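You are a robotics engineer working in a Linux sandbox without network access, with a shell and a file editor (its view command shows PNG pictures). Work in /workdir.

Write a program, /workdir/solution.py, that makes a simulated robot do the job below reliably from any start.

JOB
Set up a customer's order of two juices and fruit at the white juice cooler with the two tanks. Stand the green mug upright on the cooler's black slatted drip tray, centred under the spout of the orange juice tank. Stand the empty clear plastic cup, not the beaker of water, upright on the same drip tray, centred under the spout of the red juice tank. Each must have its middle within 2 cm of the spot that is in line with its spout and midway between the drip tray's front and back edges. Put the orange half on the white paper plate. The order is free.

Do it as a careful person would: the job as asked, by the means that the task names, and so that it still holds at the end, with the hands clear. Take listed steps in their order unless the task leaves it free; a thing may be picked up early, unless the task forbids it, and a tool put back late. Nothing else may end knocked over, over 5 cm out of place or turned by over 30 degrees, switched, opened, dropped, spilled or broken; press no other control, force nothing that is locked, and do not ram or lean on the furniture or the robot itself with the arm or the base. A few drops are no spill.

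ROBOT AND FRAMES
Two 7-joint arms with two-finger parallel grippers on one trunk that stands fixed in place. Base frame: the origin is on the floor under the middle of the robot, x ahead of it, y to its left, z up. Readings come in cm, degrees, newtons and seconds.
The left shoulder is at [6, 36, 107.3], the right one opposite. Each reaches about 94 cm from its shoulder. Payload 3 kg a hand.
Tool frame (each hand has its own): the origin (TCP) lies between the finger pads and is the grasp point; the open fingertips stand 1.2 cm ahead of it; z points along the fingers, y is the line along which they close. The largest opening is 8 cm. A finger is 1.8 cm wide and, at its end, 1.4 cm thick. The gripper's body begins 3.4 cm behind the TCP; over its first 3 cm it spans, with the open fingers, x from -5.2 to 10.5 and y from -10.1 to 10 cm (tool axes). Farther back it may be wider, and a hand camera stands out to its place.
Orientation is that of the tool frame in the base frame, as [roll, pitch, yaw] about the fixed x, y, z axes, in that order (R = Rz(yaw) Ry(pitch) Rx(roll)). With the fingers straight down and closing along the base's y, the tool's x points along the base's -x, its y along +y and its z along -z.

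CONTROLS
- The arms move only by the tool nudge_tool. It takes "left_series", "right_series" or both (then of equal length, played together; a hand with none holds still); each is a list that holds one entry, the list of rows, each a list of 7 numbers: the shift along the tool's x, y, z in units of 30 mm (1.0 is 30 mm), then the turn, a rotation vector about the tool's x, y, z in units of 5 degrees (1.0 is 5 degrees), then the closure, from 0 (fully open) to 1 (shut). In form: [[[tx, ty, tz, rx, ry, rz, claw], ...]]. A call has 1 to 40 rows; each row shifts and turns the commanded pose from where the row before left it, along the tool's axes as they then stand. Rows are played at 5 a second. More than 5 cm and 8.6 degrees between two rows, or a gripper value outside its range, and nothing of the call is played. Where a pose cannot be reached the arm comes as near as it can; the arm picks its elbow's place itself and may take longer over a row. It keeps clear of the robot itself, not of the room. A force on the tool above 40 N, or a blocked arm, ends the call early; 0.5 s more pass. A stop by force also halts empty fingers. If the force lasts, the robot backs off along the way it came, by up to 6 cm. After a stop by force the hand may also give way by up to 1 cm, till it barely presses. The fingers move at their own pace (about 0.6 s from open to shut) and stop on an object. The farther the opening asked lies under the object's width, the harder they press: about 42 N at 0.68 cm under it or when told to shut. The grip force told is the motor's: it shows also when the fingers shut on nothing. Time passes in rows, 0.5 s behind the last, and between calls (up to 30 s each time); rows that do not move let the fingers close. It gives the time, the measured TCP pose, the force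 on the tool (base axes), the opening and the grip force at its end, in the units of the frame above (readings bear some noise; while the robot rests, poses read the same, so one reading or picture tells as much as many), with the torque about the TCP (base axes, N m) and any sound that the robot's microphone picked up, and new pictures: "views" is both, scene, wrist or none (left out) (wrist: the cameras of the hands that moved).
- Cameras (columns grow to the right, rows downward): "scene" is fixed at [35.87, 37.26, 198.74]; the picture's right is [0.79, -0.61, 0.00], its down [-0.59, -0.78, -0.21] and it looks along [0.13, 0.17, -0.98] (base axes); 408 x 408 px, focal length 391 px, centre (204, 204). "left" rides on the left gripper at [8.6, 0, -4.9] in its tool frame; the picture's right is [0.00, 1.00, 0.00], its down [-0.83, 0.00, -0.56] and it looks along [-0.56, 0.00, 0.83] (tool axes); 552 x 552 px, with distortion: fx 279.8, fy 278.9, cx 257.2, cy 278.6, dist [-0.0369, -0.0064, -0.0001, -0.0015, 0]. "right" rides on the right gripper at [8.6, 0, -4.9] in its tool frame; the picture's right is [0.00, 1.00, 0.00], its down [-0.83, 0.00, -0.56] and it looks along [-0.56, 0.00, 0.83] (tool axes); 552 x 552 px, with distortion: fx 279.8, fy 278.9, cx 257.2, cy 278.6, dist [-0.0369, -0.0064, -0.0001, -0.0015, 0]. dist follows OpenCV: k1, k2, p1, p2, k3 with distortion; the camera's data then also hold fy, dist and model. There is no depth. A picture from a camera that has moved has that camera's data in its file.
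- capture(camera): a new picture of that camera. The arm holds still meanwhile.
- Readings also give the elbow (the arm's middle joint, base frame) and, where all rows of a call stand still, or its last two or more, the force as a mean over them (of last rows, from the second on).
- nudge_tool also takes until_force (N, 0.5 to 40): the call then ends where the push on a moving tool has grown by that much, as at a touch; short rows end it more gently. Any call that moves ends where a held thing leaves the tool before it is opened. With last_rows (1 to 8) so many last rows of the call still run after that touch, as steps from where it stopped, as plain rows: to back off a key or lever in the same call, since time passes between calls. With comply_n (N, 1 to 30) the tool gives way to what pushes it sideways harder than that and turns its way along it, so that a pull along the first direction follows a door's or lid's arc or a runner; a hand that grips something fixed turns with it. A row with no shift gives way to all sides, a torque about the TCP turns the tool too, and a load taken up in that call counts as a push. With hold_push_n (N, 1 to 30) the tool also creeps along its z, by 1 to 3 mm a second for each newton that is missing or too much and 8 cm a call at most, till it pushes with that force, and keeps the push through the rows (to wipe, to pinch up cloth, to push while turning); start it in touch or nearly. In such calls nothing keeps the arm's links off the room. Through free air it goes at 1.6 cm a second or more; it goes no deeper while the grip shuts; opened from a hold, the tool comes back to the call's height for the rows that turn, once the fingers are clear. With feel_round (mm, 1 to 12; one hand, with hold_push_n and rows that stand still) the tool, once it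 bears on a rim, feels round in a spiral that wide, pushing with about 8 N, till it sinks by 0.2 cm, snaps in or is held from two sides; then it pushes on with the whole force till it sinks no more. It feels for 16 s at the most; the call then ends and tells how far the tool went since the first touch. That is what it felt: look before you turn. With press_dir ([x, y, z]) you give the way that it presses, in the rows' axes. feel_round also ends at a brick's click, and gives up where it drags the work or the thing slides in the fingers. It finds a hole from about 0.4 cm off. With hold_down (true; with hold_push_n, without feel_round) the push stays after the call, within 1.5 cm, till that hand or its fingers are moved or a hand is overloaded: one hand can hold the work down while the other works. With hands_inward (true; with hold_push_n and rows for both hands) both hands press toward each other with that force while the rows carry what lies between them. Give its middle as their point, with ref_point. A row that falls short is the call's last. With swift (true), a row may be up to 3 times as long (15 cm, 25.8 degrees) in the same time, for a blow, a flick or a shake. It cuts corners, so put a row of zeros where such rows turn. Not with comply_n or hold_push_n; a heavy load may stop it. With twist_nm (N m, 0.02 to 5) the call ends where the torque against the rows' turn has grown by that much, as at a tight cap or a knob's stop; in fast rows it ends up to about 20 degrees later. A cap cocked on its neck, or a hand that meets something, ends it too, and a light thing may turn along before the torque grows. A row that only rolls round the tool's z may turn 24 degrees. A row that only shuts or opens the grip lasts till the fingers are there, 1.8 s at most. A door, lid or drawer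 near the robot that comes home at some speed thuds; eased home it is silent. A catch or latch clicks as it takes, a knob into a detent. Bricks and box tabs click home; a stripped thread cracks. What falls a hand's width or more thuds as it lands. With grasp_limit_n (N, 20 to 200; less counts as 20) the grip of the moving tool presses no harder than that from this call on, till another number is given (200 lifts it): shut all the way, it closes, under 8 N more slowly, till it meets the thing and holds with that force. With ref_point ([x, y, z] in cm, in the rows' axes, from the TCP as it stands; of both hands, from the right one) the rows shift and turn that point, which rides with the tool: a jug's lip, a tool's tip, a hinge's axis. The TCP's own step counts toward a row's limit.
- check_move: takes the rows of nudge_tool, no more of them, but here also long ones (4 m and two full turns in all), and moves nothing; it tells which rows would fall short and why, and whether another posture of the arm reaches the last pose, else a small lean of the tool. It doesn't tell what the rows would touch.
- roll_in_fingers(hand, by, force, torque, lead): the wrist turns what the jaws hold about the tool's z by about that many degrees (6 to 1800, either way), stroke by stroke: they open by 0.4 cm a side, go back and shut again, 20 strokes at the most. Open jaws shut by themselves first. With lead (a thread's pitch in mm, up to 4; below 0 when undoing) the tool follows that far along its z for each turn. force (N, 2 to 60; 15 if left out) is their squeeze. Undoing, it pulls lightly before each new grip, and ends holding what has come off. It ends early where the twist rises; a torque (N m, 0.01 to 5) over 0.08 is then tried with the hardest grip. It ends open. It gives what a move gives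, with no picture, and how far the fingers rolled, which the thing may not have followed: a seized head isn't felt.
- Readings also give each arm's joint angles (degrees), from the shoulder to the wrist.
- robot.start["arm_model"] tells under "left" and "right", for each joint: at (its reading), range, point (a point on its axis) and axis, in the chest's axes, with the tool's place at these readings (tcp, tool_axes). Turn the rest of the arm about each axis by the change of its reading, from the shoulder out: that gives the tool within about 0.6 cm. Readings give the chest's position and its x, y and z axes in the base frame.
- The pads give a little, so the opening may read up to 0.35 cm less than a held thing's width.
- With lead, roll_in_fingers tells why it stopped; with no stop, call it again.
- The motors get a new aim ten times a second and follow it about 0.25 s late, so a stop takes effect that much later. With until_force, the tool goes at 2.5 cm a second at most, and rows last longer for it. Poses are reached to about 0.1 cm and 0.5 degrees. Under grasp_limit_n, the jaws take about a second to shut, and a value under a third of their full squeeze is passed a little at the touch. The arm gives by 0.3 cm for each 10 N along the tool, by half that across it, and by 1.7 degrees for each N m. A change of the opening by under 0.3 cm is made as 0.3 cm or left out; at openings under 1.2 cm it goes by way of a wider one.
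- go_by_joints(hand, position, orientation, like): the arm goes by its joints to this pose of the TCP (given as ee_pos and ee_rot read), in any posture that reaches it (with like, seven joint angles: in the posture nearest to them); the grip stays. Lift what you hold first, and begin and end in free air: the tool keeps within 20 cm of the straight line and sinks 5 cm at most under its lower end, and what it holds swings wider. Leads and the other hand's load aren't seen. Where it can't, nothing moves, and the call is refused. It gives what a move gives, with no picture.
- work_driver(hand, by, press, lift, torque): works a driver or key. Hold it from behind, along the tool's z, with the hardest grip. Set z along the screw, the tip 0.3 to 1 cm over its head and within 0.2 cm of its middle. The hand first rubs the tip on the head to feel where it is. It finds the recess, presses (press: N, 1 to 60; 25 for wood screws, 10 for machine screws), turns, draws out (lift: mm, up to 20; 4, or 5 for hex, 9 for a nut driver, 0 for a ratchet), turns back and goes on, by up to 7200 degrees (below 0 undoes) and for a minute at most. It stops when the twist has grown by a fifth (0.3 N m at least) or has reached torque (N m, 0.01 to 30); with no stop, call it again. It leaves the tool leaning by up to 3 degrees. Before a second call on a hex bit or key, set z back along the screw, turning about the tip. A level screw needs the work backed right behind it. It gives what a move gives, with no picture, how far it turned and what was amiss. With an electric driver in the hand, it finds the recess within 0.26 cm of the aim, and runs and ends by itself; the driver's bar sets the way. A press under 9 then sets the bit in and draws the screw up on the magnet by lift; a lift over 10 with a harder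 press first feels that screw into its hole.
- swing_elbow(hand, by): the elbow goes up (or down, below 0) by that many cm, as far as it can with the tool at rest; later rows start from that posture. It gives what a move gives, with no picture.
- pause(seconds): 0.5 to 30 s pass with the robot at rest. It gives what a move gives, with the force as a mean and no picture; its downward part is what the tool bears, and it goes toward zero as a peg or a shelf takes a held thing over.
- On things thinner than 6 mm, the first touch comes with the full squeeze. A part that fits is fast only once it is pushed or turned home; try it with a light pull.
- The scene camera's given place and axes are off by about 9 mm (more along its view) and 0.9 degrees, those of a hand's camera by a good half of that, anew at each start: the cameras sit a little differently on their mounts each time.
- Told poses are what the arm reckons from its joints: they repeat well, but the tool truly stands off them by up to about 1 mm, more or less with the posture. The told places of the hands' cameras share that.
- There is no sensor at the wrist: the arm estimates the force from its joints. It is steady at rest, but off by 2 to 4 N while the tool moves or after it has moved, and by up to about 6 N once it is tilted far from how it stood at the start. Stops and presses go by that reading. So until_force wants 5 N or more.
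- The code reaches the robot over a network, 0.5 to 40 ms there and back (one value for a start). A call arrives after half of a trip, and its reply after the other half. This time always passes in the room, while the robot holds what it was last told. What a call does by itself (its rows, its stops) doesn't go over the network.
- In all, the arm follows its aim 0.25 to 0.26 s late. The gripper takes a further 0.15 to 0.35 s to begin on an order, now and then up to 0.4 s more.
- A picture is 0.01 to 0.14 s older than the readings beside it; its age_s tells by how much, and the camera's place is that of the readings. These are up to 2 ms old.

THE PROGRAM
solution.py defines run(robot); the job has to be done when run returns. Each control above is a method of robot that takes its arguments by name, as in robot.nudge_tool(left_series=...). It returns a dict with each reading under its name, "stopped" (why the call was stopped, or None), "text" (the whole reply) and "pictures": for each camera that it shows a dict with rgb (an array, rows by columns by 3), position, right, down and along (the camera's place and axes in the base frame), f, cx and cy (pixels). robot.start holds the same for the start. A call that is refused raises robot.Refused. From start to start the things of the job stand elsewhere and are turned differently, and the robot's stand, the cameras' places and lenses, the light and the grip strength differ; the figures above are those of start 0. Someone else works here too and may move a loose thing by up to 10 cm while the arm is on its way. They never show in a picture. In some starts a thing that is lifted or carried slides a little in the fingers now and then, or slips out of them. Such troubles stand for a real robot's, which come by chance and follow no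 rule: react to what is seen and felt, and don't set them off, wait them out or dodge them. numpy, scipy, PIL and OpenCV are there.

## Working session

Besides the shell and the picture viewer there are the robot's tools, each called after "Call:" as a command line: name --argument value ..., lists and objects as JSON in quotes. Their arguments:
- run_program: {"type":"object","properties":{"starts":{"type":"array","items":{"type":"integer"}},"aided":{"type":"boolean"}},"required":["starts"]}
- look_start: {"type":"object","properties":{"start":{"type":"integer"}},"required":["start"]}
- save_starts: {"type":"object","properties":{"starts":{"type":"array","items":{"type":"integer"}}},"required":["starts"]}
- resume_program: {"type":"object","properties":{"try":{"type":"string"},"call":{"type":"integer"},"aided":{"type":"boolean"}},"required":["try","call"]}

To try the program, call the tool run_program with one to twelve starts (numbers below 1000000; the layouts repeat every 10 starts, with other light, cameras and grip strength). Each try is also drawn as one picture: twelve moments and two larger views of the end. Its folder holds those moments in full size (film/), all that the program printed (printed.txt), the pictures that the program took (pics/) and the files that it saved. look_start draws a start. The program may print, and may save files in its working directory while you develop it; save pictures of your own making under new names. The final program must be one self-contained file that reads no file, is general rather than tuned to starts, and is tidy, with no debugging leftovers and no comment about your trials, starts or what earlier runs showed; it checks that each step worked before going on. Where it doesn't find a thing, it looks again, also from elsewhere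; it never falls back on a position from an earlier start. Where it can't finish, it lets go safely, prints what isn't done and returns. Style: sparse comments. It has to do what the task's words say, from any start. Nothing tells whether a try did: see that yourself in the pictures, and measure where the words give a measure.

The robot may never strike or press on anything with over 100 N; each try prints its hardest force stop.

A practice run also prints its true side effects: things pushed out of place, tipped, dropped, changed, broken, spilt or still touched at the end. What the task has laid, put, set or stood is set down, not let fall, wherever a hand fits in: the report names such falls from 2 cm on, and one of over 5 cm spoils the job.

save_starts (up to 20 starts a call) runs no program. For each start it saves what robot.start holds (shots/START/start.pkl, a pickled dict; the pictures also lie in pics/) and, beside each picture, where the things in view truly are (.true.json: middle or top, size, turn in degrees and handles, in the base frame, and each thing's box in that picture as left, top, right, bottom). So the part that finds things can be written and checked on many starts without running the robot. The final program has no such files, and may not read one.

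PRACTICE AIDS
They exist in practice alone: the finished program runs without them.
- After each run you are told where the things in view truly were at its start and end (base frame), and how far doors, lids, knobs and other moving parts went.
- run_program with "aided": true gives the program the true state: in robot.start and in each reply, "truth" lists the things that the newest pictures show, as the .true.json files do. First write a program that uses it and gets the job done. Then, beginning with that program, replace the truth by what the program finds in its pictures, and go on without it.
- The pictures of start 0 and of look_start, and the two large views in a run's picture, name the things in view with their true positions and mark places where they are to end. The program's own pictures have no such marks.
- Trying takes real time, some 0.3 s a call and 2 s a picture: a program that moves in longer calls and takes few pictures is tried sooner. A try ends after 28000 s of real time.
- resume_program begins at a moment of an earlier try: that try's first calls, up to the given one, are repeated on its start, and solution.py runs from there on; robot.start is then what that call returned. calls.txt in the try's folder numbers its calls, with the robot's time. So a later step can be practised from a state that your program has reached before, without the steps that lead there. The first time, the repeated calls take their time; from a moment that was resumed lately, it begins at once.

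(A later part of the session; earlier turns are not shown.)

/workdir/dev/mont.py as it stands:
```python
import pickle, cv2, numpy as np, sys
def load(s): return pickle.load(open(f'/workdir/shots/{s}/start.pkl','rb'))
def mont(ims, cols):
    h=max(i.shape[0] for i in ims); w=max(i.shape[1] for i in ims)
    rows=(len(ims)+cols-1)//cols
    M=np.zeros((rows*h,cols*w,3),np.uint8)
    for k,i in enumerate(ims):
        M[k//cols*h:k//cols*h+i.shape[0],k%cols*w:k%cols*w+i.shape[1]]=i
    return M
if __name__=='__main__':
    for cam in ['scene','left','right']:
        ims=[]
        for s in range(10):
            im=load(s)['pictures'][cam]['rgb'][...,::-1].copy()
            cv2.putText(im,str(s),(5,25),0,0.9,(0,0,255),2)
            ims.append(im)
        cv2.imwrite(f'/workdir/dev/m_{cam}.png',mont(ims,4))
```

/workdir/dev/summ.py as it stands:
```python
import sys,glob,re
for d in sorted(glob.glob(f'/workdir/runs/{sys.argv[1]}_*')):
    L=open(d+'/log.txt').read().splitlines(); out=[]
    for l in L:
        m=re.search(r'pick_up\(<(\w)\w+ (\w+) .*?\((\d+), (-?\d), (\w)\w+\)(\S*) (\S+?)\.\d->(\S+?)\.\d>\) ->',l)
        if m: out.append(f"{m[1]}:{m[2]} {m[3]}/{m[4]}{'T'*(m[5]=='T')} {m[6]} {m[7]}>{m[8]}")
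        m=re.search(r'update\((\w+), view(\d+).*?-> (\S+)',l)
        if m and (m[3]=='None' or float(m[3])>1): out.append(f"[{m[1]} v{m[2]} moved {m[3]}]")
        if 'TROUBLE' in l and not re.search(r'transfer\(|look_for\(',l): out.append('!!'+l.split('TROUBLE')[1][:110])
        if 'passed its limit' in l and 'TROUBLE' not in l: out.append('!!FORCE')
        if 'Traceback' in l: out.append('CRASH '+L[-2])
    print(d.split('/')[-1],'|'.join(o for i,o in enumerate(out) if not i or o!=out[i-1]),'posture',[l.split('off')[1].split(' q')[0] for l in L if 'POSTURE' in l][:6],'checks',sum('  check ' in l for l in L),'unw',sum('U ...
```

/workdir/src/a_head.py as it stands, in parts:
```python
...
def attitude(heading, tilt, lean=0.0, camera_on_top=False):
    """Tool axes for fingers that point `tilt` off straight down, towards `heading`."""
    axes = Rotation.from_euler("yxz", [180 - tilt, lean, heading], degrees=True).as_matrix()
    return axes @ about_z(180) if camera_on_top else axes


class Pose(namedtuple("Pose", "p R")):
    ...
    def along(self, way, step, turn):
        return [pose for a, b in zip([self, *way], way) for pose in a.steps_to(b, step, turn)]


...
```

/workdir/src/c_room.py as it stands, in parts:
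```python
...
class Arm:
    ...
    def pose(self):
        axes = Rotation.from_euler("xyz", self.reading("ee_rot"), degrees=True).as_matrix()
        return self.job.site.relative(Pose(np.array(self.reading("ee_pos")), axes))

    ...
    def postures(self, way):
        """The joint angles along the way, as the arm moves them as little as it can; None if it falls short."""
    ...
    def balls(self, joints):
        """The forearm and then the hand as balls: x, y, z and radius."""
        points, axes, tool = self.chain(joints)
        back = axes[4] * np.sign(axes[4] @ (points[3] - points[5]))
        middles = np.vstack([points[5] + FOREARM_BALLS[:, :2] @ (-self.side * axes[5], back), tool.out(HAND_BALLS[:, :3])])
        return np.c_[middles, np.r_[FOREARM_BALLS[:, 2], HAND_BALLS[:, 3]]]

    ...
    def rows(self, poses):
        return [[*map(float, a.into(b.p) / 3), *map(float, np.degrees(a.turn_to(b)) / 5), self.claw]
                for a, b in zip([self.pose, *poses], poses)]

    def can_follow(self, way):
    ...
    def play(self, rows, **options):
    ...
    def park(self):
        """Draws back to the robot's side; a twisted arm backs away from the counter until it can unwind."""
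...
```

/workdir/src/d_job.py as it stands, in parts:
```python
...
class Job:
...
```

```bash
cd /workdir && python3 dev/summ.py 010 && cut -c1-260 runs/010_start57/log.txt | head -90
```

```text
010_start44 r:cup 30/1  -15>15|l:mug 38/-1  -75>-45|l:orange 25/0T  -30>-30|[plate v16 moved 1.46]|[plate v19 moved 1.23] posture [' 208 gap 15.2'] checks 0 unw 3 [168/439] END cup 0.28 mug 1.11 orange 0.65
010_start47 [cup v10 moved 8.48]|r:cup 38/1  -60>0|l:mug 30/1  15>30|l:orange 0/0  15>15 posture [' 25 gap 17.8', ' 16 gap 11.8', ' 119 gap 13.4', ' 168 gap 16.5'] checks 10 unw 3 [196/561] END cup 0.19 mug 1.06 orange 0.72
010_start48 [cup v10 moved 9.37]|r:cup 30/-1  -45>-15|l:mug 30/1  15>30|l:orange 0/0  7>0 posture [] checks 0 unw 5 [173/463] END cup 0.20 mug 1.16 orange 0.84
010_start50 l:cup 30/1  0>15|[mug v13 moved 10.15]|l:mug 30/1  30>30|l:orange 0/0  7>0 posture [' 17 gap 13.7', ' 14 gap 16.2'] checks 0 unw 1 [146/415] END cup 0.14 mug 1.28 orange 0.63
010_start52 l:cup 30/1  15>15|l:mug 30/1  15>30|l:orange 0/0  0>0 posture [] checks 0 unw 1 [137/384] END cup 0.17 mug 1.02 orange 0.49
010_start53 r:cup 30/1  15>15|l:mug 30/1  0>15|l:orange 25/0T  -7>-7|!! the orange slipped out of the fingers|[orange v16 moved 2.43]|l:orange 25/0T  0>0|!! the orange slipped out of the fingers|[orange v22 moved 6.79]|l:orange 25/0T  -15>-15 posture [' 22 gap 7.2'] checks 0 unw 5 [245/638] END cup 0.15 mug 1.23 orange 0.53
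010_start55 [cup v10 moved 8.24]|r:cup 38/-1  -45>-30|l:mug 30/1  15>30|l:orange 46/0T s0.7 -22>-22 posture [' 91 gap 23.7'] checks 0 unw 3 [182/483] END cup 0.22 mug 1.49 orange 0.48
010_start56 r:cup 30/-1  -75>-15|[mug v15 moved 7.60]|l:mug 30/1  30>30|r:mug 30/1  15>15|l:orange 18/0  0>0|!! the orange slipped out of the fingers|l:orange 0/0  -7>-7 posture [' 21 gap 12.9', ' 65 gap 12.2'] checks 0 unw 5 [240/643] END cup 0.19 mug 1.46 orange 0.58
010_start57 r:cup 38/1  30>30|!! the cup could not be carried through (stopped in row 25 (right hand): the arm was blocked; the commanded pose|[cup v12 moved None]|[cup v13 moved None]|[cup v14 moved None]|!! there is no clear way to move the mug|l:orange 0/0  0>0|!! there is no clear way to move the mug posture [' 24 gap 17.5', ' 40 gap -0.6', ' 99 gap -0.6', ' 99 gap -0.5', ' 16 gap -0.5', ' 64 gap 22.1'] checks 0 unw 5 [1035/3863] END cup inf mug 36.11 orange 0.92
010_start59 [cup v15 moved 6.14]|r:cup 38/-1  -60>-30|l:mug 30/1  15>30|l:orange 25/0T  30>0 posture [] checks 0 unw 3 [206/551] END cup 0.19 mug 1.33 orange 1.41
[0/15]       left 14 rows -> [-14.  103.9 118.1] w 8.01 F [-1.3, -1.2, 1.4]  
[6/21]       UNWIND left [-10.9, -32.4, -31.8, 128.9, -16.6, 80.0, -15.6] -> [-46.7, -26.9, -3.5, 129.7, -1.5, 77.0, -29.7] 
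[8/26]       right 8 rows -> [-18.5  -0.  118.9] w 8.01 F [0.4, 1.4, -0.2]  
[10/27]   look((2, 0, 96), 0, (30, 20, 40), 38) -> view3
[10/28] find_cooler() -> (view3, view3, view3) site [ 46.2 -37.2   0. ] -0.7 {'red': np.float64(-9.999983006461003), 'orange': np.float64(9.999983006461003)}
[10/37]       right 10 rows -> [ -2.6  36.3 116.4] w 8.01 F [-1.0, 1.1, -0.6]  
[14/38]   look((6, 34, 80.00), -15, (0, 15, 30), 45) -> view4
[14/43]       right 6 rows -> [ 11.   43.8 112.9] w 8.01 F [-0.8, -0.4, -2.4]  
[16/45]   look((28, 50, 80.00), 20, (0, 15, 30), 45) -> view5
[16/59]       right 28 rows -> [-13.8 -31.  118. ] w 8.01 F [0.1, 1.6, -1.3]  
[23/64]       UNWIND right [1.1, -36.9, -40.3, 128.2, -22.7, 82.5, -9.9] -> [-47.1, -26.8, -3.0, 129.6, -1.7, 77.1, -29.2] 
[25/71]       left 12 rows -> [  5.1  68.  116.4] w 8.01 F [-1.5, 2.0, 2.5]  
[28/72]   look((14, 68, 80.00), 0, (0, 15, 30), 45) -> view6
[28/76]       left 4 rows -> [ 20.2  66.4 116.6] w 8.01 F [-1.6, 0.5, 2.2]  
[29/77]   look((28, 62, 80.00), -30, (0, 15, 30), 45) -> view7
[29/93] survey((view7, view7, view7)) -> None plate [10.5 79.4 80. ] None TRUE [10.57 79.03 80.  ] h None tilt 0; orange [26.5 61.8 80. ] None TRUE [26.38 61.51 80.  ] h None tilt 0; mug [-5.1 45.4 80. ] -85.0 TRUE [-4.63 45.44 80.  ] h -89 tilt 0; cup [-1.1 2
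[29/142]       left 14 rows -> [-15.5 105.  117.7] w 8.01 F [0.4, 1.5, 2.3]  
[52/142]     choose(cup) -> (<right cup [-1.1 25.4 80. ] h None (38, -1, False) -60.0->-30.0>, (P[-22. -31. 118.], P[-22.   -2.7 118. ], P[-22.   25.5 118. ], P[-5.  25.5 99. ]))
[52/145]       right 3 rows -> [-13.8 -31.  118. ] w 3.59 F [0.1, 0.7, -0.6]  
[54/157]       right 26 rows -> [-5.3 25.5 98.7] w 3.59 F [-2.2, 0.7, 0.2]  
[60/157]       POSTURE off 24 gap 17.5 q [-38. -73.  84. 144.  39.  60.  75.] pred [-42. -97.  82. 141.  58.  77.  61.]
[60/158]       right 1 rows -> [-4.9 25.5 99.1] w 3.59 F [-3.7, 1.1, -1.6]  
[60/159]     update(cup, view8) -> 0.56 now [-0.87 25.92 80.  ] h None miss 36.17 TRUE [-0.69 25.49 80.  ] h None tilt 0
[60/167]       right 7 rows -> [-3.7 24.3 92.5] w 3.59 F [0.3, 0.7, 1.3]  
[64/170]       right 2 rows -> [-4.8 26.  99. ] w 3.59 F [-0.3, 1.5, -1.5]  
[65/176]     choose(cup) -> (<right cup [-0.9 25.9 80. ] h None (38, 1, False) 30.0->30.0>, (P[-4.5 26.9 99. ], P[-4.3 27.8 99. ]))
[65/178]       right 3 rows -> [-4.8 26.  99. ] w 3.59 F [-0.4, 1.6, -1.1]  
[68/184]       right 12 rows -> [-4.3 27.9 99. ] w 3.59 F [-2.7, 0.5, -0.8]  
[71/186]     update(cup, view10) -> 0.64 now [-1.11 25.32 80.  ] h None miss 35.58 TRUE [-0.69 25.49 80.  ] h None tilt 0
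[71/193]       right 7 rows -> [-2.6 28.1 92.6] w 3.59 F [-0.8, 1.0, -0.2]  
[75/198]   approach(cup) -> <right cup [-1.1 25.3 80. ] h None (38, 1, False) 30.0->30.0>
[75/204]       right 10 rows -> [-2.8 28.2 88. ] w 3.59 F [-2.9, 0.2, 1.1]  
[77/212]       right 3 rows -> [-2.8 28.2 88. ] w 0.51 F [-2.9, 0.0, 1.0]  
[80/212]   pick_up(<right cup [-1.1 25.3 80. ] h None (38, 1, False) 30.0->30.0>) -> None
[80/217]       right 5 rows -> [-2.7 28.3 92.8] w 0.51 F [-0.1, 0.9, -3.7]  
[81/236]       right 25 rows -> [-1.8 -3.6 95.7] w 0.51 F [-1.3, 2.0, -2.6] stopped in row 25 (right hand): the arm was blocked; the commanded pose is now the measured one 
[87/236]       POSTURE off 40 gap -0.6 q [-116.   43.  116.  158.  103.  -22. -148.] pred [-154.   26.  143.  167.   66.    6. -108.]
[87/240]       right 24 rows -> [-1.9 -3.6 95.6] w 0.51 F [-0.3, 1.1, -1.2] stopped in row 1 (right hand): the arm was blocked; the commanded pose is now the measured one 
[88/240]       POSTURE off 99 gap -0.6 q [-115.   44.  116.  158.  102.  -22. -148.] pred None
[88/244]       right 40 rows -> [-1.8 -3.3 95.5] w 0.51 F [-1.1, 0.3, -1.0] stopped in row 3 (right hand): the arm was blocked (forearm on something outside); the commanded pose is now the measured one 
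[89/244]       POSTURE off 99 gap -0.5 q [-116.   42.  117.  158.  103.  -20. -148.] pred None
[89/249]       right 3 rows -> [-1.8 -3.3 95.5] w 3.61 F [-0.8, 0.3, -1.0]  
[90/251]       right 5 rows -> [-1.9 -3.3 95.6] w 3.61 F [-1.3, 1.5, -1.4] stopped in row 2 (right hand): the arm was blocked; the commanded pose is now the measured one 
[91/251]       POSTURE off 16 gap -0.5 q [-116.   42.  117.  158.  103.  -20. -148.] pred [-116.   47.  121.  151.  119.  -29. -164.]
[91/251]     set_down(<right cup [-1.1 25.3 80. ] h None (38, 1, False) 30.0->30.0>, P[-2.8 28.2 88. ]) -> None
[91/251]   carry(<right cup [-1.1 25.3 80. ] h None (38, 1, False) 30.0->30.0>, [25]) TROUBLE the cup could not be carried through (stopped in row 25 (right hand): the arm was blocked; the commanded pose is now the measured one)
[91/251] transfer(cup) TROUBLE the cup could not be carried through (stopped in row 25 (right hand): the arm was blocked; the commanded pose is now the measured one)
[91/260]       right 4 rows -> [-10.8  -3.4  98.6] w 3.61 F [-0.3, 0.7, -3.0]  
[94/265]       right 4 rows -> [-17.8   2.5 101.6] w 3.61 F [0.7, -0.3, -1.9]  
[96/284]       left 22 rows -> [ -7.   25.3 103.1] w 8.01 F [-0.6, -0.3, 1.5]  
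[102/285]   look([-1.1 25.3 83. ], 0, (10, 25, 0), 28) -> view12
[102/286]   update(cup, view12) -> None now [-1.11 25.32 80.  ] h None miss 35.58 TRUE [ 0.49 -6.6  84.2 ] h None tilt 0
[102/299]       left 4 rows -> [-12.3  20.1 113.2] w 8.01 F [1.0, 1.8, 0.7]  
[107/300]   look([-1.1 25.3 83. ], 25, (10, 25, 0), 40) -> view13
[107/300]   update(cup, view13) -> None now [-1.11 25.32 80.  ] h None miss 35.58 TRUE [ 0.49 -6.6  84.2 ] h None tilt 0
[107/316]       left 8 rows -> [-12.5  30.5 113.1] w 8.01 F [-0.3, -1.2, 2.1]  
[112/317]   look([-1.1 25.3 83. ], -25, (10, 25, 0), 40) -> view14
[112/317]   update(cup, view14) -> None now [-1.11 25.32 80.  ] h None miss 35.58 TRUE [ 0.49 -6.6  84.2 ] h None tilt 0
[112/330]       left 4 rows -> [ -2.6  36.4 116.6] w 8.01 F [-2.7, 0.9, 2.7]  
[115/331]     look((6, 34, 80.00), -15, (0, 15, 30), 45) -> view15
[115/345]       left 8 rows -> [ 19.5  46.9 116.4] w 8.01 F [-1.9, -0.1, 0.9]  
[120/347]     look((28, 50, 80.00), 20, (0, 15, 30), 45) -> view16
[120/361]       left 8 rows -> [  5.   68.  116.5] w 8.01 F [-0.4, 0.3, 1.0]  
[124/362]     look((14, 68, 80.00), 0, (0, 15, 30), 45) -> view17
[124/372]       left 4 rows -> [ 20.2  66.5 116.5] w 8.01 F [-1.3, 0.7, 3.2]  
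[128/373]     look((28, 62, 80.00), -30, (0, 15, 30), 45) -> view18
[128/393]       left 10 rows -> [ -1.7  41.  116.4] w 8.01 F [0.0, -1.7, 0.7]  
[134/394]     look((4, 34, 80.00), -50, (0, 15, 30), 45) -> view19
[134/409]       left 12 rows -> [ -3.9  39.5 116.6] w 8.01 F [-0.7, 1.7, 0.7]  
[140/410]     look((4, 44, 80.00), 30, (0, 15, 30), 45) -> view20
[140/425]       left 18 rows -> [-15.4 105.  118.2] w 8.01 F [-1.1, 0.7, 0.7]  
[145/454]     look((0, 0, 80.00), 0, (0, 15, 30), 45) -> None
[145/541]       left 16 rows -> [ 19.5  57.9 112.8] w 8.01 F [-0.7, -0.4, 3.3]  
[180/542]     look((38, 58, 80.00), 0, (0, 15, 30), 45) -> view21
[180/558]       left 10 rows -> [ -0.7  85.6 116.6] w 8.01 F [0.3, 0.2, 2.0]  
[185/560]     look((8, 88, 80.00), 15, (0, 15, 30), 45) -> view22
[185/564]   survey() -> None plate [10.5 79.4 80. ] None TRUE [10.57 79.03 80.  ] h None tilt 0; orange [26.5 61.8 80. ] None TRUE [26.38 61.51 80.  ] h None tilt 0; mug [-5.1 45.4 80. ] -85.0 TRUE [-4.63 45.44 80.  ] h -89 tilt 0 glasses [43. 70.] [31. 83.]
[185/564] look_for(cup) -> None
[185/725]       left 8 rows -> [-15.5 105.  118. ] w 8.01 F [-0.5, -0.6, 1.9]  
[218/812]       choose(mug) TROUBLE there is no clear way to move the mug
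[218/812]     choose(mug) TROUBLE there is no clear way to move the mug
[218/812]   approach(mug) TROUBLE there is no clear way to move the mug
[218/812] transfer(mug) TROUBLE there is no clear way to move the mug
[218/886]       left 16 rows -> [-11.   45.5 102.7] w 8.01 F [0.3, 1.2, 2.5]  
[252/888]   look([-5.1 45.4 83. ], 0, (10, 25, 0), 28) -> view23
[252/888]   update(mug, view23) -> 0.39 now [-4.72 45.5  80.  ] h -90.0 miss 36.06 TRUE [-4.63 45.44 80.  ] h -89 tilt 0
[252/888] look_for(mug) -> None
[252/901]     choose(orange) -> (<left orange [26.5 61.8 80. ] h None (0, 0, False) 0.0->0.0>, (P[ 7.8 53.7 98.6], P[26.5 61.8 94.4]))
[252/904]       left 3 rows -> [-10.9  45.5 102.8] w 8.01 F [0.2, 1.5, 2.2]  
[257/914]       left 12 rows -> [26.5 61.7 94.4] w 8.01 F [-2.0, 0.3, 2.4]  
```

View /workdir/runs/010_start57/film.png

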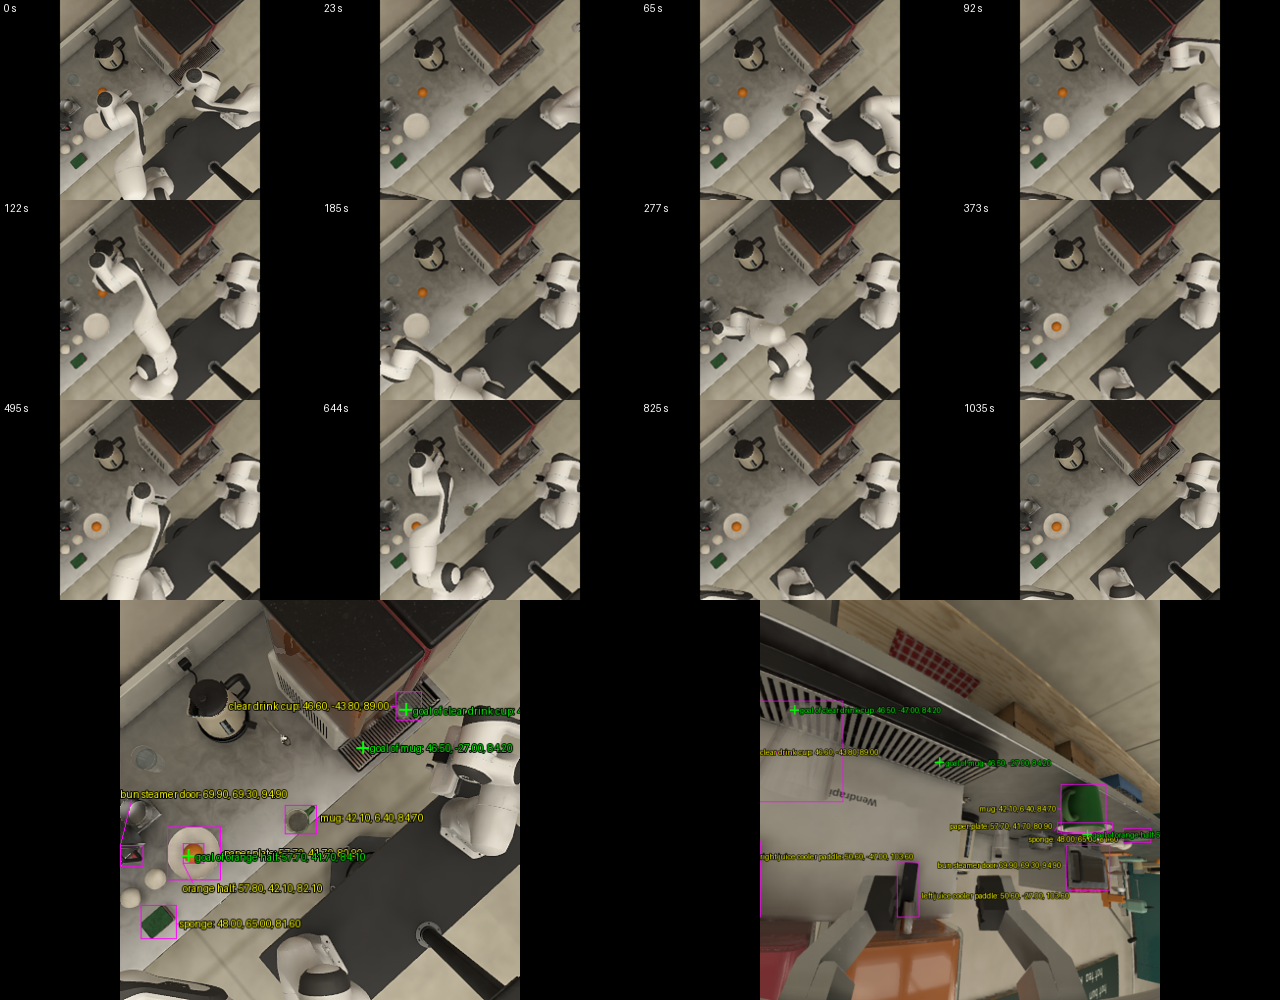

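```bash
cd /workdir && ls runs/010_start57/film && cat dev/film.py && cat dev/fake.py && cat dev/t23.py && cat dev/lib.py
```

```text
00_0s.png
01_23s.png
02_65s.png
03_92s.png
04_122s.png
05_185s.png
06_277s.png
07_373s.png
08_495s.png
09_644s.png
10_825s.png
11_1035s.png
import sys,glob,cv2
from mont import mont
ims=[cv2.resize(cv2.imread(f),(500,500),interpolation=cv2.INTER_CUBIC) for f in sys.argv[1:]]
cv2.imwrite('/workdir/dev/v.png',mont(ims,3))
from lib import *
class Refused(Exception): pass
def start_of(n): return pickle.load(open(f'/workdir/shots/{n%10}/start.pkl','rb'))
class Still:
    Refused=Refused
    def __init__(s,start): s.start=start
    def check_move(s,**k): return {'text':'ok'}
def job_at(run,idx):
    d=glob.glob(f'/workdir/runs/{run}')[0]; S=pickle.load(open(d+'/shots.pkl','rb')); s=S[idx]
    job=Job(Still(start_of(int(d.split('start')[1])))); job.state=s['st']; job.site=Pose(*s['site'])
    R=job.room; R.empty,R.filled,R.hidden,_,_,gl=pickle.load(open(d+'/room.pkl','rb')); R.gather_clutter(); R.glasses=[Thing(*g) for g in gl]
    R.spouts={'orange':10.,'red':-10.}; R.things.update({k:Thing(*v) for k,v in s['things'].items()})
    return job

import lib
class FakeView:
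    free=1
    def beside(s,*a): return 1
class Sim:
    Refused=Refused
    def __init__(s,layout,rng,shake=10,verbose=False):
        s.start=start_of(layout); s.state={k:v for k,v in s.start.items() if k not in('pictures',)}; s.rng=rng; s.v=verbose
        e,f,h,th,site,gl=pickle.load(open('/workdir/dev/rooms.pkl','rb'))[layout]
        s.world={k:Thing(*v) for k,v in th.items()}; s.held=None; s.rows=0; s.unw=0; s.worst=9; s.notes=[]
        job=s.job=Job(s); job.state=s.state; job.site=Pose(*site); R=job.room; R.spouts={'orange':10.,'red':-10.}
        s.R=Room(); s.R.empty,s.R.filled,s.R.hidden=e,f,h; s.R.gather_clutter(); s.R.glasses=[Thing(*g) for g in gl]; s.R.things=s.world; s.R.spouts=R.spouts
        s.shake=shake; s.victim=rng.choice(['cup','mug','orange','plate']) if shake else None
        def survey(earlier=()):
            for x,y,hd in SURVEYS[0]:
                if not job.look((x,y,COUNTER_Z),hd,(0,15,30),45): s.notes.append(f'no view {x,y}')
            R.empty,R.filled,R.hidden=e,f,h; R.gather_clutter(); R.glasses=s.R.glasses; R.things.update(s.world)
        job.survey=survey
        job.find_cooler=lambda: job.look((2,0,96),0,(30,20,40),38) or s.notes.append('no front')
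        for a in job.arms: a.view=lambda picture=None: FakeView()
        def pp(view,thing,reach,taken):
            if thing.name==s.victim: s.victim=None; s.move_thing(thing.name)
            t=s.world[thing.name]; return t if np.abs(t.foot-thing.foot)[:2].max()<=reach else None
        lib.pinpoint=pp
    def move_thing(s,n):
        for _ in range(200):
            t=s.world[n]; t=t._replace(foot=t.foot+s.rng.uniform(4,s.shake)*toward(s.rng.uniform(0,360)))
            if t.foot[0]>COUNTER_EDGE+2.5+(4 if n=='plate' else 0) and s.R.distance(t.points()+0.5*UP,[n]).min()>0.8 and t.foot[1]>23 and np.linalg.norm(s.job.site.out(t.foot+1.7*UP)-(6,36,107.3))<95.5: s.world[n]=t; s.notes.append(f'moved {n} {t.foot[:2].round(0)}'); return
    def check_move(s,**k): return {'text':'ok'}
    def put(s,arm,pose,q):
        P=s.job.site.then(pose); h=arm.hand; s.state=dict(s.state)
        s.state.update({h+'_ee_pos':P.p.tolist(),h+'_ee_rot':Rotation.from_matrix(P.R).as_euler('xyz',degrees=True).tolist(),h+'_joint angles':list(q),'stopped':None})
    def go_by_joints(s,hand,position,orientation,like):
        arm=s.job.arms[HANDS.index(hand)]; s.unw+=1
        if not arm.arrived(s.job.site.relative(Pose(np.array(position),Rotation.from_euler('xyz',orientation,degrees=True).as_matrix())),3): s.notes.append('far unwind')
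        s.put(arm,s.job.site.relative(Pose(np.array(position),Rotation.from_euler('xyz',orientation,degrees=True).as_matrix())),like); return s.state
    def nudge_tool(s,**k):
        h='left' if 'left_series' in k else 'right'; arm=s.job.arms[HANDS.index(h)]; pose,q=arm.pose,arm.joints
        for r in k[h+'_series'][0]:
            s.rows+=1; nxt=pose.then(Pose(np.array(r[:3])*3,turned(np.radians(np.array(r[3:6])*5))))
            if 'until_force' in k and s.held and nxt.out(s.held[1])[2]<s.floor(nxt.out(s.held[1])): break
            q2=arm.solve(q,nxt,12)
            if q2 is None: s.notes.append('FELL SHORT'); break
            pose,q=nxt,q2
        s.put(arm,pose,q); w=8*(1-r[6])
        if w<0.1 and not s.held:
            n=min(ORDER,key=lambda n:np.linalg.norm(s.world[n].foot-pose.p)); t=s.world[n]
            s.held=(n,pose.into(t.foot),None if t.handle is None else pose.R.T@toward(t.handle))
        if s.held:
            n,o,hd=s.held; s.world[n]=Thing(n,pose.out(o),None if hd is None else bearing(pose.R@hd))
            if w>0.1:
                f=s.world[n].foot; f[2]=TRAY_Z if f[1]<19 else COUNTER_Z; s.held=None
            else: w=6.1 if n=='orange' else .5
        s.state[h+'_width']=w; return s.state
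    def floor(s,p): return (TRAY_Z if p[1]<19 else COUNTER_Z)-0.2
from fake import *
import io,contextlib
for seed in range(int(sys.argv[1]),int(sys.argv[2])):
    t=time.time(); sim=Sim(seed%10,np.random.default_rng(seed),10 if seed>=10 else 0); job=sim.job; plans=[]
    pu=job.pick_up
    def pick(plan): plans.append(f"{plan.arm.hand[0]}{plan.thing.name[0]}{plan.style.tilt}/{plan.style.side:+d}{'T'*plan.style.camera_on_top}/{plan.heading:.0f}>{plan.last_heading:.0f}"); pu(plan)
    job.pick_up=pick; out=io.StringIO()
    with contextlib.redirect_stdout(out):
        try: job.work()
        except Trouble as e: print('giving up',e)
        job.finish()
    lines=[l for l in out.getvalue().splitlines() if not l.startswith('Done')]
    print(seed,*plans,f"rows {sim.rows} unw {sim.unw} {time.time()-t:.0f}s",'' if all(a.parked for a in job.arms) else 'UNPARKED',*sim.notes,*dict.fromkeys(lines),flush=True)
import pickle,glob,sys,time
for f in ('a_head','b_eyes','c_room','d_job'): exec(compile(open(f'/workdir/src/{f}.py').read(),f,'exec'))
from mont import mont,load
np.set_printoptions(precision=2,suppress=True,linewidth=200)
def runs(pat='00[56]'):
    for f in sorted(glob.glob(f'/workdir/runs/{pat}_*/shots.pkl')):
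        yield f.split('/')[-2].replace('_start',':'),pickle.load(open(f,'rb'))
def hand_pose(st,h): return Pose(np.array(st[h+'_ee_pos']),Rotation.from_euler('xyz',st[h+'_ee_rot'],degrees=True).as_matrix())
I0=Pose(np.zeros(3),np.eye(3))
def views(S):
    """calibrated views in the true site frame"""
    fix={}
    for h in HANDS:
        c=[camera_fix(View(s['pic'],I0),hand_pose(s['st'],h),s['st'][h+'_width']) for s in S if s['cam']==h and s['st'][h+'_width']>7.7][:3]
        fix[h]=max(c,key=lambda e:e[1])[0]
    out=[]
    for s in S:
        F=Pose(*s['site']); v=View(s['pic'],F); v.tag=s['tag']; v.s=s; v.cam=s['cam']
        if s['cam']!='scene':
            v.camera=v.camera.then(fix[s['cam']]); v.hand=F.relative(hand_pose(s['st'],s['cam'])); v.mask_hand(v.hand,s['st'][s['cam']+'_width'])
        out.append(v)
    return out
NAMES={'mug':'mug','cup':'clear drink cup','orange':'orange half','plate':'paper plate'}
def truth(v,name):
    t=v.s['truth'][NAMES[name]]; F=Pose(*v.s['site'])
    c=F.into(np.array(t['centre'])); c[2]=t['foot_top_z'][0]
    if name!='mug': return Thing(name,c)
    h=t['yaw']-bearing(F.R[:,0]); return Thing(name,c-1.9*toward(h),h)
def bgr(v): return np.ascontiguousarray(v.rgb[...,::-1].astype(np.uint8))
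```

```bash
cd /workdir && grep -h POSTURE runs/010_*/log.txt | cut -c1-200; python3 -c "
import pickle
s=pickle.load(open('shots/7/start.pkl','rb'))
for h in ('left','right'):
    print(h,s['arm_model'][h])
"
```

```text
[127/335]       POSTURE off 208 gap 15.2 q [ -30.   66.   63.   75.  -61.   48. -175.] pred [ 164.  -51. -145.   78.  -28.   35. -188.]
[64/172]       POSTURE off 25 gap 17.8 q [-37. -73.  84. 144.  40.  60.  74.] pred [-41. -98.  82. 141.  59.  77.  61.]
[156/450]       POSTURE off 16 gap 11.8 q [-38.  51.  64.  92. -49.  69.  51.] pred [-28.  41.  48.  94. -33.  61.  44.]
[187/541]       POSTURE off 119 gap 13.4 q [ 34.  43.  55.  84. -68.  68.  88.] pred [-86. -33. 152.  88. -14.  46.  66.]
[194/557]       POSTURE off 168 gap 16.5 q [-11. -33. -32. 130. -16.  79. -16.] pred [-119.   94.  136.  121.  -65.  131.   30.]
[45/115]       POSTURE off 17 gap 13.7 q [-162.  -14.  134.  156.  -16.  -17.   39.] pred [-156.  -17.  124.  154.  -33.  -17.   54.]
[50/128]       POSTURE off 14 gap 16.2 q [-77.  -8.  50. 158.  -8.  -3.  29.] pred [-79.  -8.  56. 157.   7.  -3.  18.]
[75/197]       POSTURE off 22 gap 7.2 q [-134.  -22.  139.  124.   57.   14.  -58.] pred [-156.  -18.  161.  126.   36.    8.  -44.]
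[174/464]       POSTURE off 91 gap 23.7 q [-68. -37. 122.  93.   5.  51.  62.] pred [ 23.  37.  58.  89. -64.  73.  96.]
[55/133]       POSTURE off 21 gap 12.9 q [-78. -68.  99.  97.  31.  64.  83.] pred [-78. -86.  86.  95.  52.  75.  73.]
[89/236]       POSTURE off 65 gap 12.2 q [ 37.  -6. -50. 153. -42.   1.  44.] pred [-18.  -5.  16. 156.  11.  -1.   3.]
[60/157]       POSTURE off 24 gap 17.5 q [-38. -73.  84. 144.  39.  60.  75.] pred [-42. -97.  82. 141.  58.  77.  61.]
[87/236]       POSTURE off 40 gap -0.6 q [-116.   43.  116.  158.  103.  -22. -148.] pred [-154.   26.  143.  167.   66.    6. -108.]
[88/240]       POSTURE off 99 gap -0.6 q [-115.   44.  116.  158.  102.  -22. -148.] pred None
[89/244]       POSTURE off 99 gap -0.5 q [-116.   42.  117.  158.  103.  -20. -148.] pred None
[91/251]       POSTURE off 16 gap -0.5 q [-116.   42.  117.  158.  103.  -20. -148.] pred [-116.   47.  121.  151.  119.  -29. -164.]
[486/1761]       POSTURE off 64 gap 22.1 q [-52.  22.  70.  92. -21.  81. -11.] pred [-115.  -22.  110.   91.   21.   81.  -38.]
[630/2340]       POSTURE off 13 gap 24.7 q [-83.  32. 151. 156. -52.  63. 116.] pred [-96.  29. 164. 156. -46.  58. 111.]
[789/2945]       POSTURE off 12 gap 32.2 q [-12. -80.  63. 157.  59.  71.   8.] pred [-19. -92.  64. 156.  66.  83.   3.]
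left {'at': [8.22, -17.01, 9.5, 127.35, 2.94, 69.46, 16.28], 'range': [[-164.0, 164.0], [-99.0, 99.0], [-164.0, 164.0], [6.0, 174.0], [-164.0, 164.0], [-33.0, 179.0], [-209.0, 119.0]], 'point': [[6.0, 36.0, 0.0], [6.0, 36.0, 0.0], [-3.15, 37.32, 30.22], [4.36, 34.86, 32.6], [41.53, 23.57, 26.85], [41.53, 23.57, 26.85], [49.98, 21.1, 16.15]], 'axis': [[0.0, 0.0, -1.0], [0.1429, 0.9897, 0.0], [0.2895, -0.0418, -0.9563], [0.2971, 0.9536, 0.0483], [-0.899, 0.2624, 0.3507], [0.2802, 0.9599, 0.0002], [-0.0002, -0.0001, 1.0]], 'slides': [False, False, False, False, False, False, False], 'tcp': [49.99, 21.11, 6.15], 'tool_axes': [[-1.0, 0.0, -0.0002], [0.0, 1.0, 0.0001], [0.0002, 0.0001, -1.0]]}
right {'at': [22.8, -36.76, 5.51, 155.32, 3.8, 61.4, 25.38], 'range': [[-164.0, 164.0], [-99.0, 99.0], [-164.0, 164.0], [6.0, 174.0], [-164.0, 164.0], [-33.0, 179.0], [-209.0, 119.0]], 'point': [[6.0, -36.0, 0.0], [6.0, -36.0, 0.0], [-11.43, -43.33, 25.32], [-5.68, -40.05, 30.23], [28.1, -23.4, 19.06], [28.1, -23.4, 19.06], [36.04, -19.63, 8.35]], 'axis': [[0.0, 0.0, 1.0], [-0.3875, 0.9219, 0.0], [-0.5517, -0.2319, 0.8011], [-0.4566, 0.8878, -0.0574], [0.7928, 0.3767, -0.4792], [-0.4288, 0.9034, 0.0007], [-0.0008, 0.0004, -1.0]], 'slides': [False, False, False, False, False, False, False], 'tcp': [36.03, -19.62, -1.65], 'tool_axes': [[-1.0, -0.0003, 0.0008], [-0.0003, 1.0, 0.0004], [-0.0008, 0.0004, -1.0]]}
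```

```bash
cd /workdir && python3 dev/film.py runs/010_start57/film/02_65s.png runs/010_start57/film/03_92s.png runs/010_start57/film/04_122s.png
```

```text
(no output)
```

View /workdir/dev/v.png

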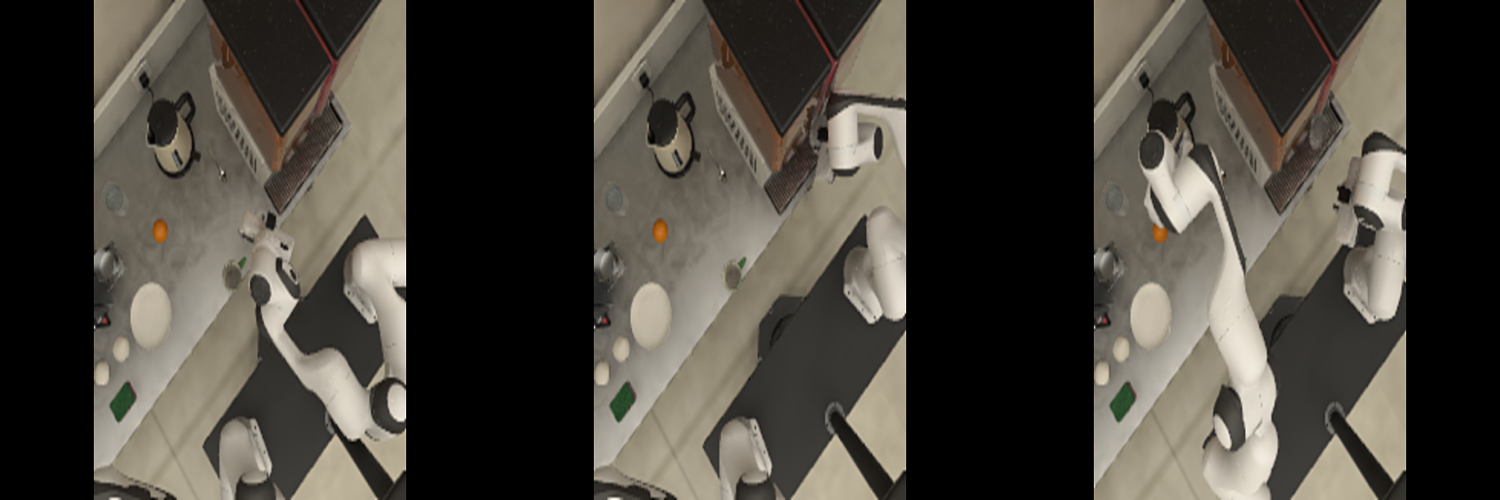

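```bash
cd /workdir && ls runs/010_start57 && head -c 2500 runs/010_start57/calls.txt; nproc; free -g | head -2
```

```text
calls.txt
film
film.png
log.txt
pics
printed.txt
room.pkl
shots.pkl
solution.py
1 1.6 s check_move
2 5.7 s nudge_tool
3 8.2 s go_by_joints
4 8.3 s check_move
5 10.4 s nudge_tool
6 10.4 s capture
7 11.5 s check_move
8 14.0 s nudge_tool
9 14.1 s capture
10 14.3 s check_move
11 16.2 s nudge_tool
12 16.2 s capture
13 16.6 s check_move
14 22.7 s nudge_tool
15 24.8 s go_by_joints
16 24.9 s check_move
17 27.9 s nudge_tool
18 27.9 s capture
19 28.1 s check_move
20 29.4 s nudge_tool
21 29.5 s capture
22 48.8 s check_move
23 52.2 s nudge_tool
24 52.3 s check_move
25 53.8 s nudge_tool
26 59.6 s nudge_tool
27 60.3 s nudge_tool
28 60.3 s capture
29 64.1 s nudge_tool
30 64.1 s capture
31 65.1 s nudge_tool
32 67.2 s check_move
33 68.3 s nudge_tool
34 71.3 s nudge_tool
35 71.3 s capture
36 74.6 s nudge_tool
37 74.6 s capture
38 77.2 s nudge_tool
39 79.8 s nudge_tool
40 81.3 s nudge_tool
41 86.8 s nudge_tool
42 87.7 s nudge_tool
43 88.7 s nudge_tool
44 90.3 s nudge_tool
45 91.1 s nudge_tool
46 92.4 s check_move
47 93.8 s nudge_tool
48 94.2 s check_move
49 95.5 s nudge_tool
50 96.7 s check_move
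51 102.4 s nudge_tool
52 102.4 s capture
53 104.7 s check_move
54 106.8 s nudge_tool
55 106.8 s capture
56 109.4 s check_move
57 111.5 s nudge_tool
58 111.5 s capture
59 114.0 s check_move
60 115.3 s nudge_tool
61 115.3 s capture
62 117.7 s check_move
63 119.8 s nudge_tool
64 119.9 s capture
65 122.1 s check_move
66 124.3 s nudge_tool
67 124.3 s capture
68 126.5 s check_move
69 127.9 s nudge_tool
70 127.9 s capture
71 131.8 s check_move
72 134.4 s nudge_tool
73 134.4 s capture
74 136.7 s check_move
75 139.8 s nudge_tool
76 139.8 s capture
77 140.1 s check_move
78 145.0 s nudge_tool
79 175.0 s check_move
80 179.6 s nudge_tool
81 179.6 s capture
82 182.0 s check_move
83 185.3 s nudge_tool
84 185.4 s capture
85 215.4 s check_move
86 217.6 s nudge_tool
87 247.6 s check_move
88 251.6 s nudge_tool
89 251.6 s capture
90 255.8 s check_move
91 257.0 s nudge_tool
92 260.7 s nudge_tool
93 260.7 s capture
94 265.9 s nudge_tool
95 265.9 s capture
96 268.7 s nudge_tool
97 271.6 s nudge_tool
98 273.0 s nudge_tool
99 276.7 s nudge_tool
100 276.7 s capture
101 280.6 s nudge_tool
102 282.1 s nudge_tool
103 283.6 s nudge_tool
104 283.7 s capture
105 286.3 s check_move
106 288.2 s nudge_tool
107 288.2 s capture
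108 288.7 s check_move
109 292.0 s nudge_tool
110 294.9 s go_by_joints
111 297.5 s check_move
112 301.9 s nudge_tool
113 301.9 s capture
114 304.7 s check_move
115 307.2 s nudge_tool
116 307.2 s capture
117 309.8 s check_move
118 312.7 s nudge_tool
119 312.7 s capture
120 312
               total        used        free      shared  buff/cache   available
Mem:               3           0           3           0           0           3
```

```bash
cd /workdir && cat > src/z_ik.py <<'EOF'

import pickle
def run(robot):
    job=Job(robot); rng=np.random.default_rng(5); data=[]
    R=job.room; R.distance=lambda p,skip=(): np.full(p.shape[:-1],50.0); R.over_counter=lambda p: np.full(p.shape[:-1],50.0)
    left,right=job.arms
    left.park()
    arm=right
    try:
        while len(data)<330:
            goal=Pose(np.array([rng.uniform(30,52),rng.uniform(-55,5),rng.uniform(90,112)]),attitude(rng.uniform(-75,60),rng.choice([0,22,30,38,38])))
            if not arm.can_follow([goal]): continue
            if max(arm.balls(q)[:,0].max() for q in arm.postures([goal]))>56: continue
            steps=arm.pose.along([goal],3.0,5.7)
            i=0
            while i<len(steps):
                n=rng.choice([1,1,2,4]); part=steps[i:i+n]; i+=n
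                q=arm.joints; p=arm.pose; st=arm.play(arm.rows(part))
                data.append((q,tuple(p),[tuple(s) for s in part],arm.joints,tuple(arm.pose),st,job.state['time_s']))
                if st: break
            q=arm.joints; p=arm.pose; arm.play([[0,0,0,0,0,0,0]]*2); data.append((q,tuple(p),[tuple(p)]*2,arm.joints,tuple(arm.pose),None,job.state['time_s']))
    finally:
        pickle.dump((data,robot.start['arm_model']),open('ik.pkl','wb'))
EOF
cat src/a_head.py src/b_eyes.py src/c_room.py src/d_job.py src/z_ik.py > solution.py
```

```text
(no output)
```

Call:
run_program --starts '[3]' --aided true

```text
start 3: the program ran to its end; ended at 318 s after 386 calls; force stops 0; side effects: none; picture: runs/011_start3/film.png
truly, at the start (base frame, cm): mug middle [83.6, 3.3, 84.7], turned -90.0 degrees; left juice cooler drip tray top [71.5, -17.0, 84.2], turned -90.0 degrees; clear drink cup middle [68.0, 12.1, 84.8], turned 11.0 degrees; right juice cooler drip tray top [71.5, -37.0, 84.2], turned -90.0 degrees; orange half middle [90.2, 16.2, 81.7], turned -12.0 degrees; paper plate middle [75.4, 43.8, 80.9], turned 73.0 degrees; left juice cooler paddle middle [75.6, -17.0, 103.6], turned to -0.0 degrees (shut 0.0, open 22.0); right juice cooler paddle middle [75.6, -37.0, 103.6], turned to -0.0 degrees (shut 0.0, open 22.0)
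truly, at the end (base frame, cm): mug middle [83.6, 3.3, 84.7], turned -90.0 degrees; left juice cooler drip tray top [71.5, -17.0, 84.2], turned -90.0 degrees; clear drink cup middle [68.0, 12.1, 84.8], turned 11.0 degrees; right juice cooler drip tray top [71.5, -37.0, 84.2], turned -90.0 degrees; orange half middle [90.2, 16.2, 81.7], turned -12.0 degrees; paper plate middle [75.4, 43.8, 80.9], turned 73.0 degrees
truly, parts that move: left juice cooler paddle turns from 0 (shut) to 22 (open) degrees: -0 at the start, -0 to -0 on the way, -0 at the end; right juice cooler paddle turns from 0 (shut) to 22 (open) degrees: -0 at the start, -0 to -0 on the way, -0 at the end
```

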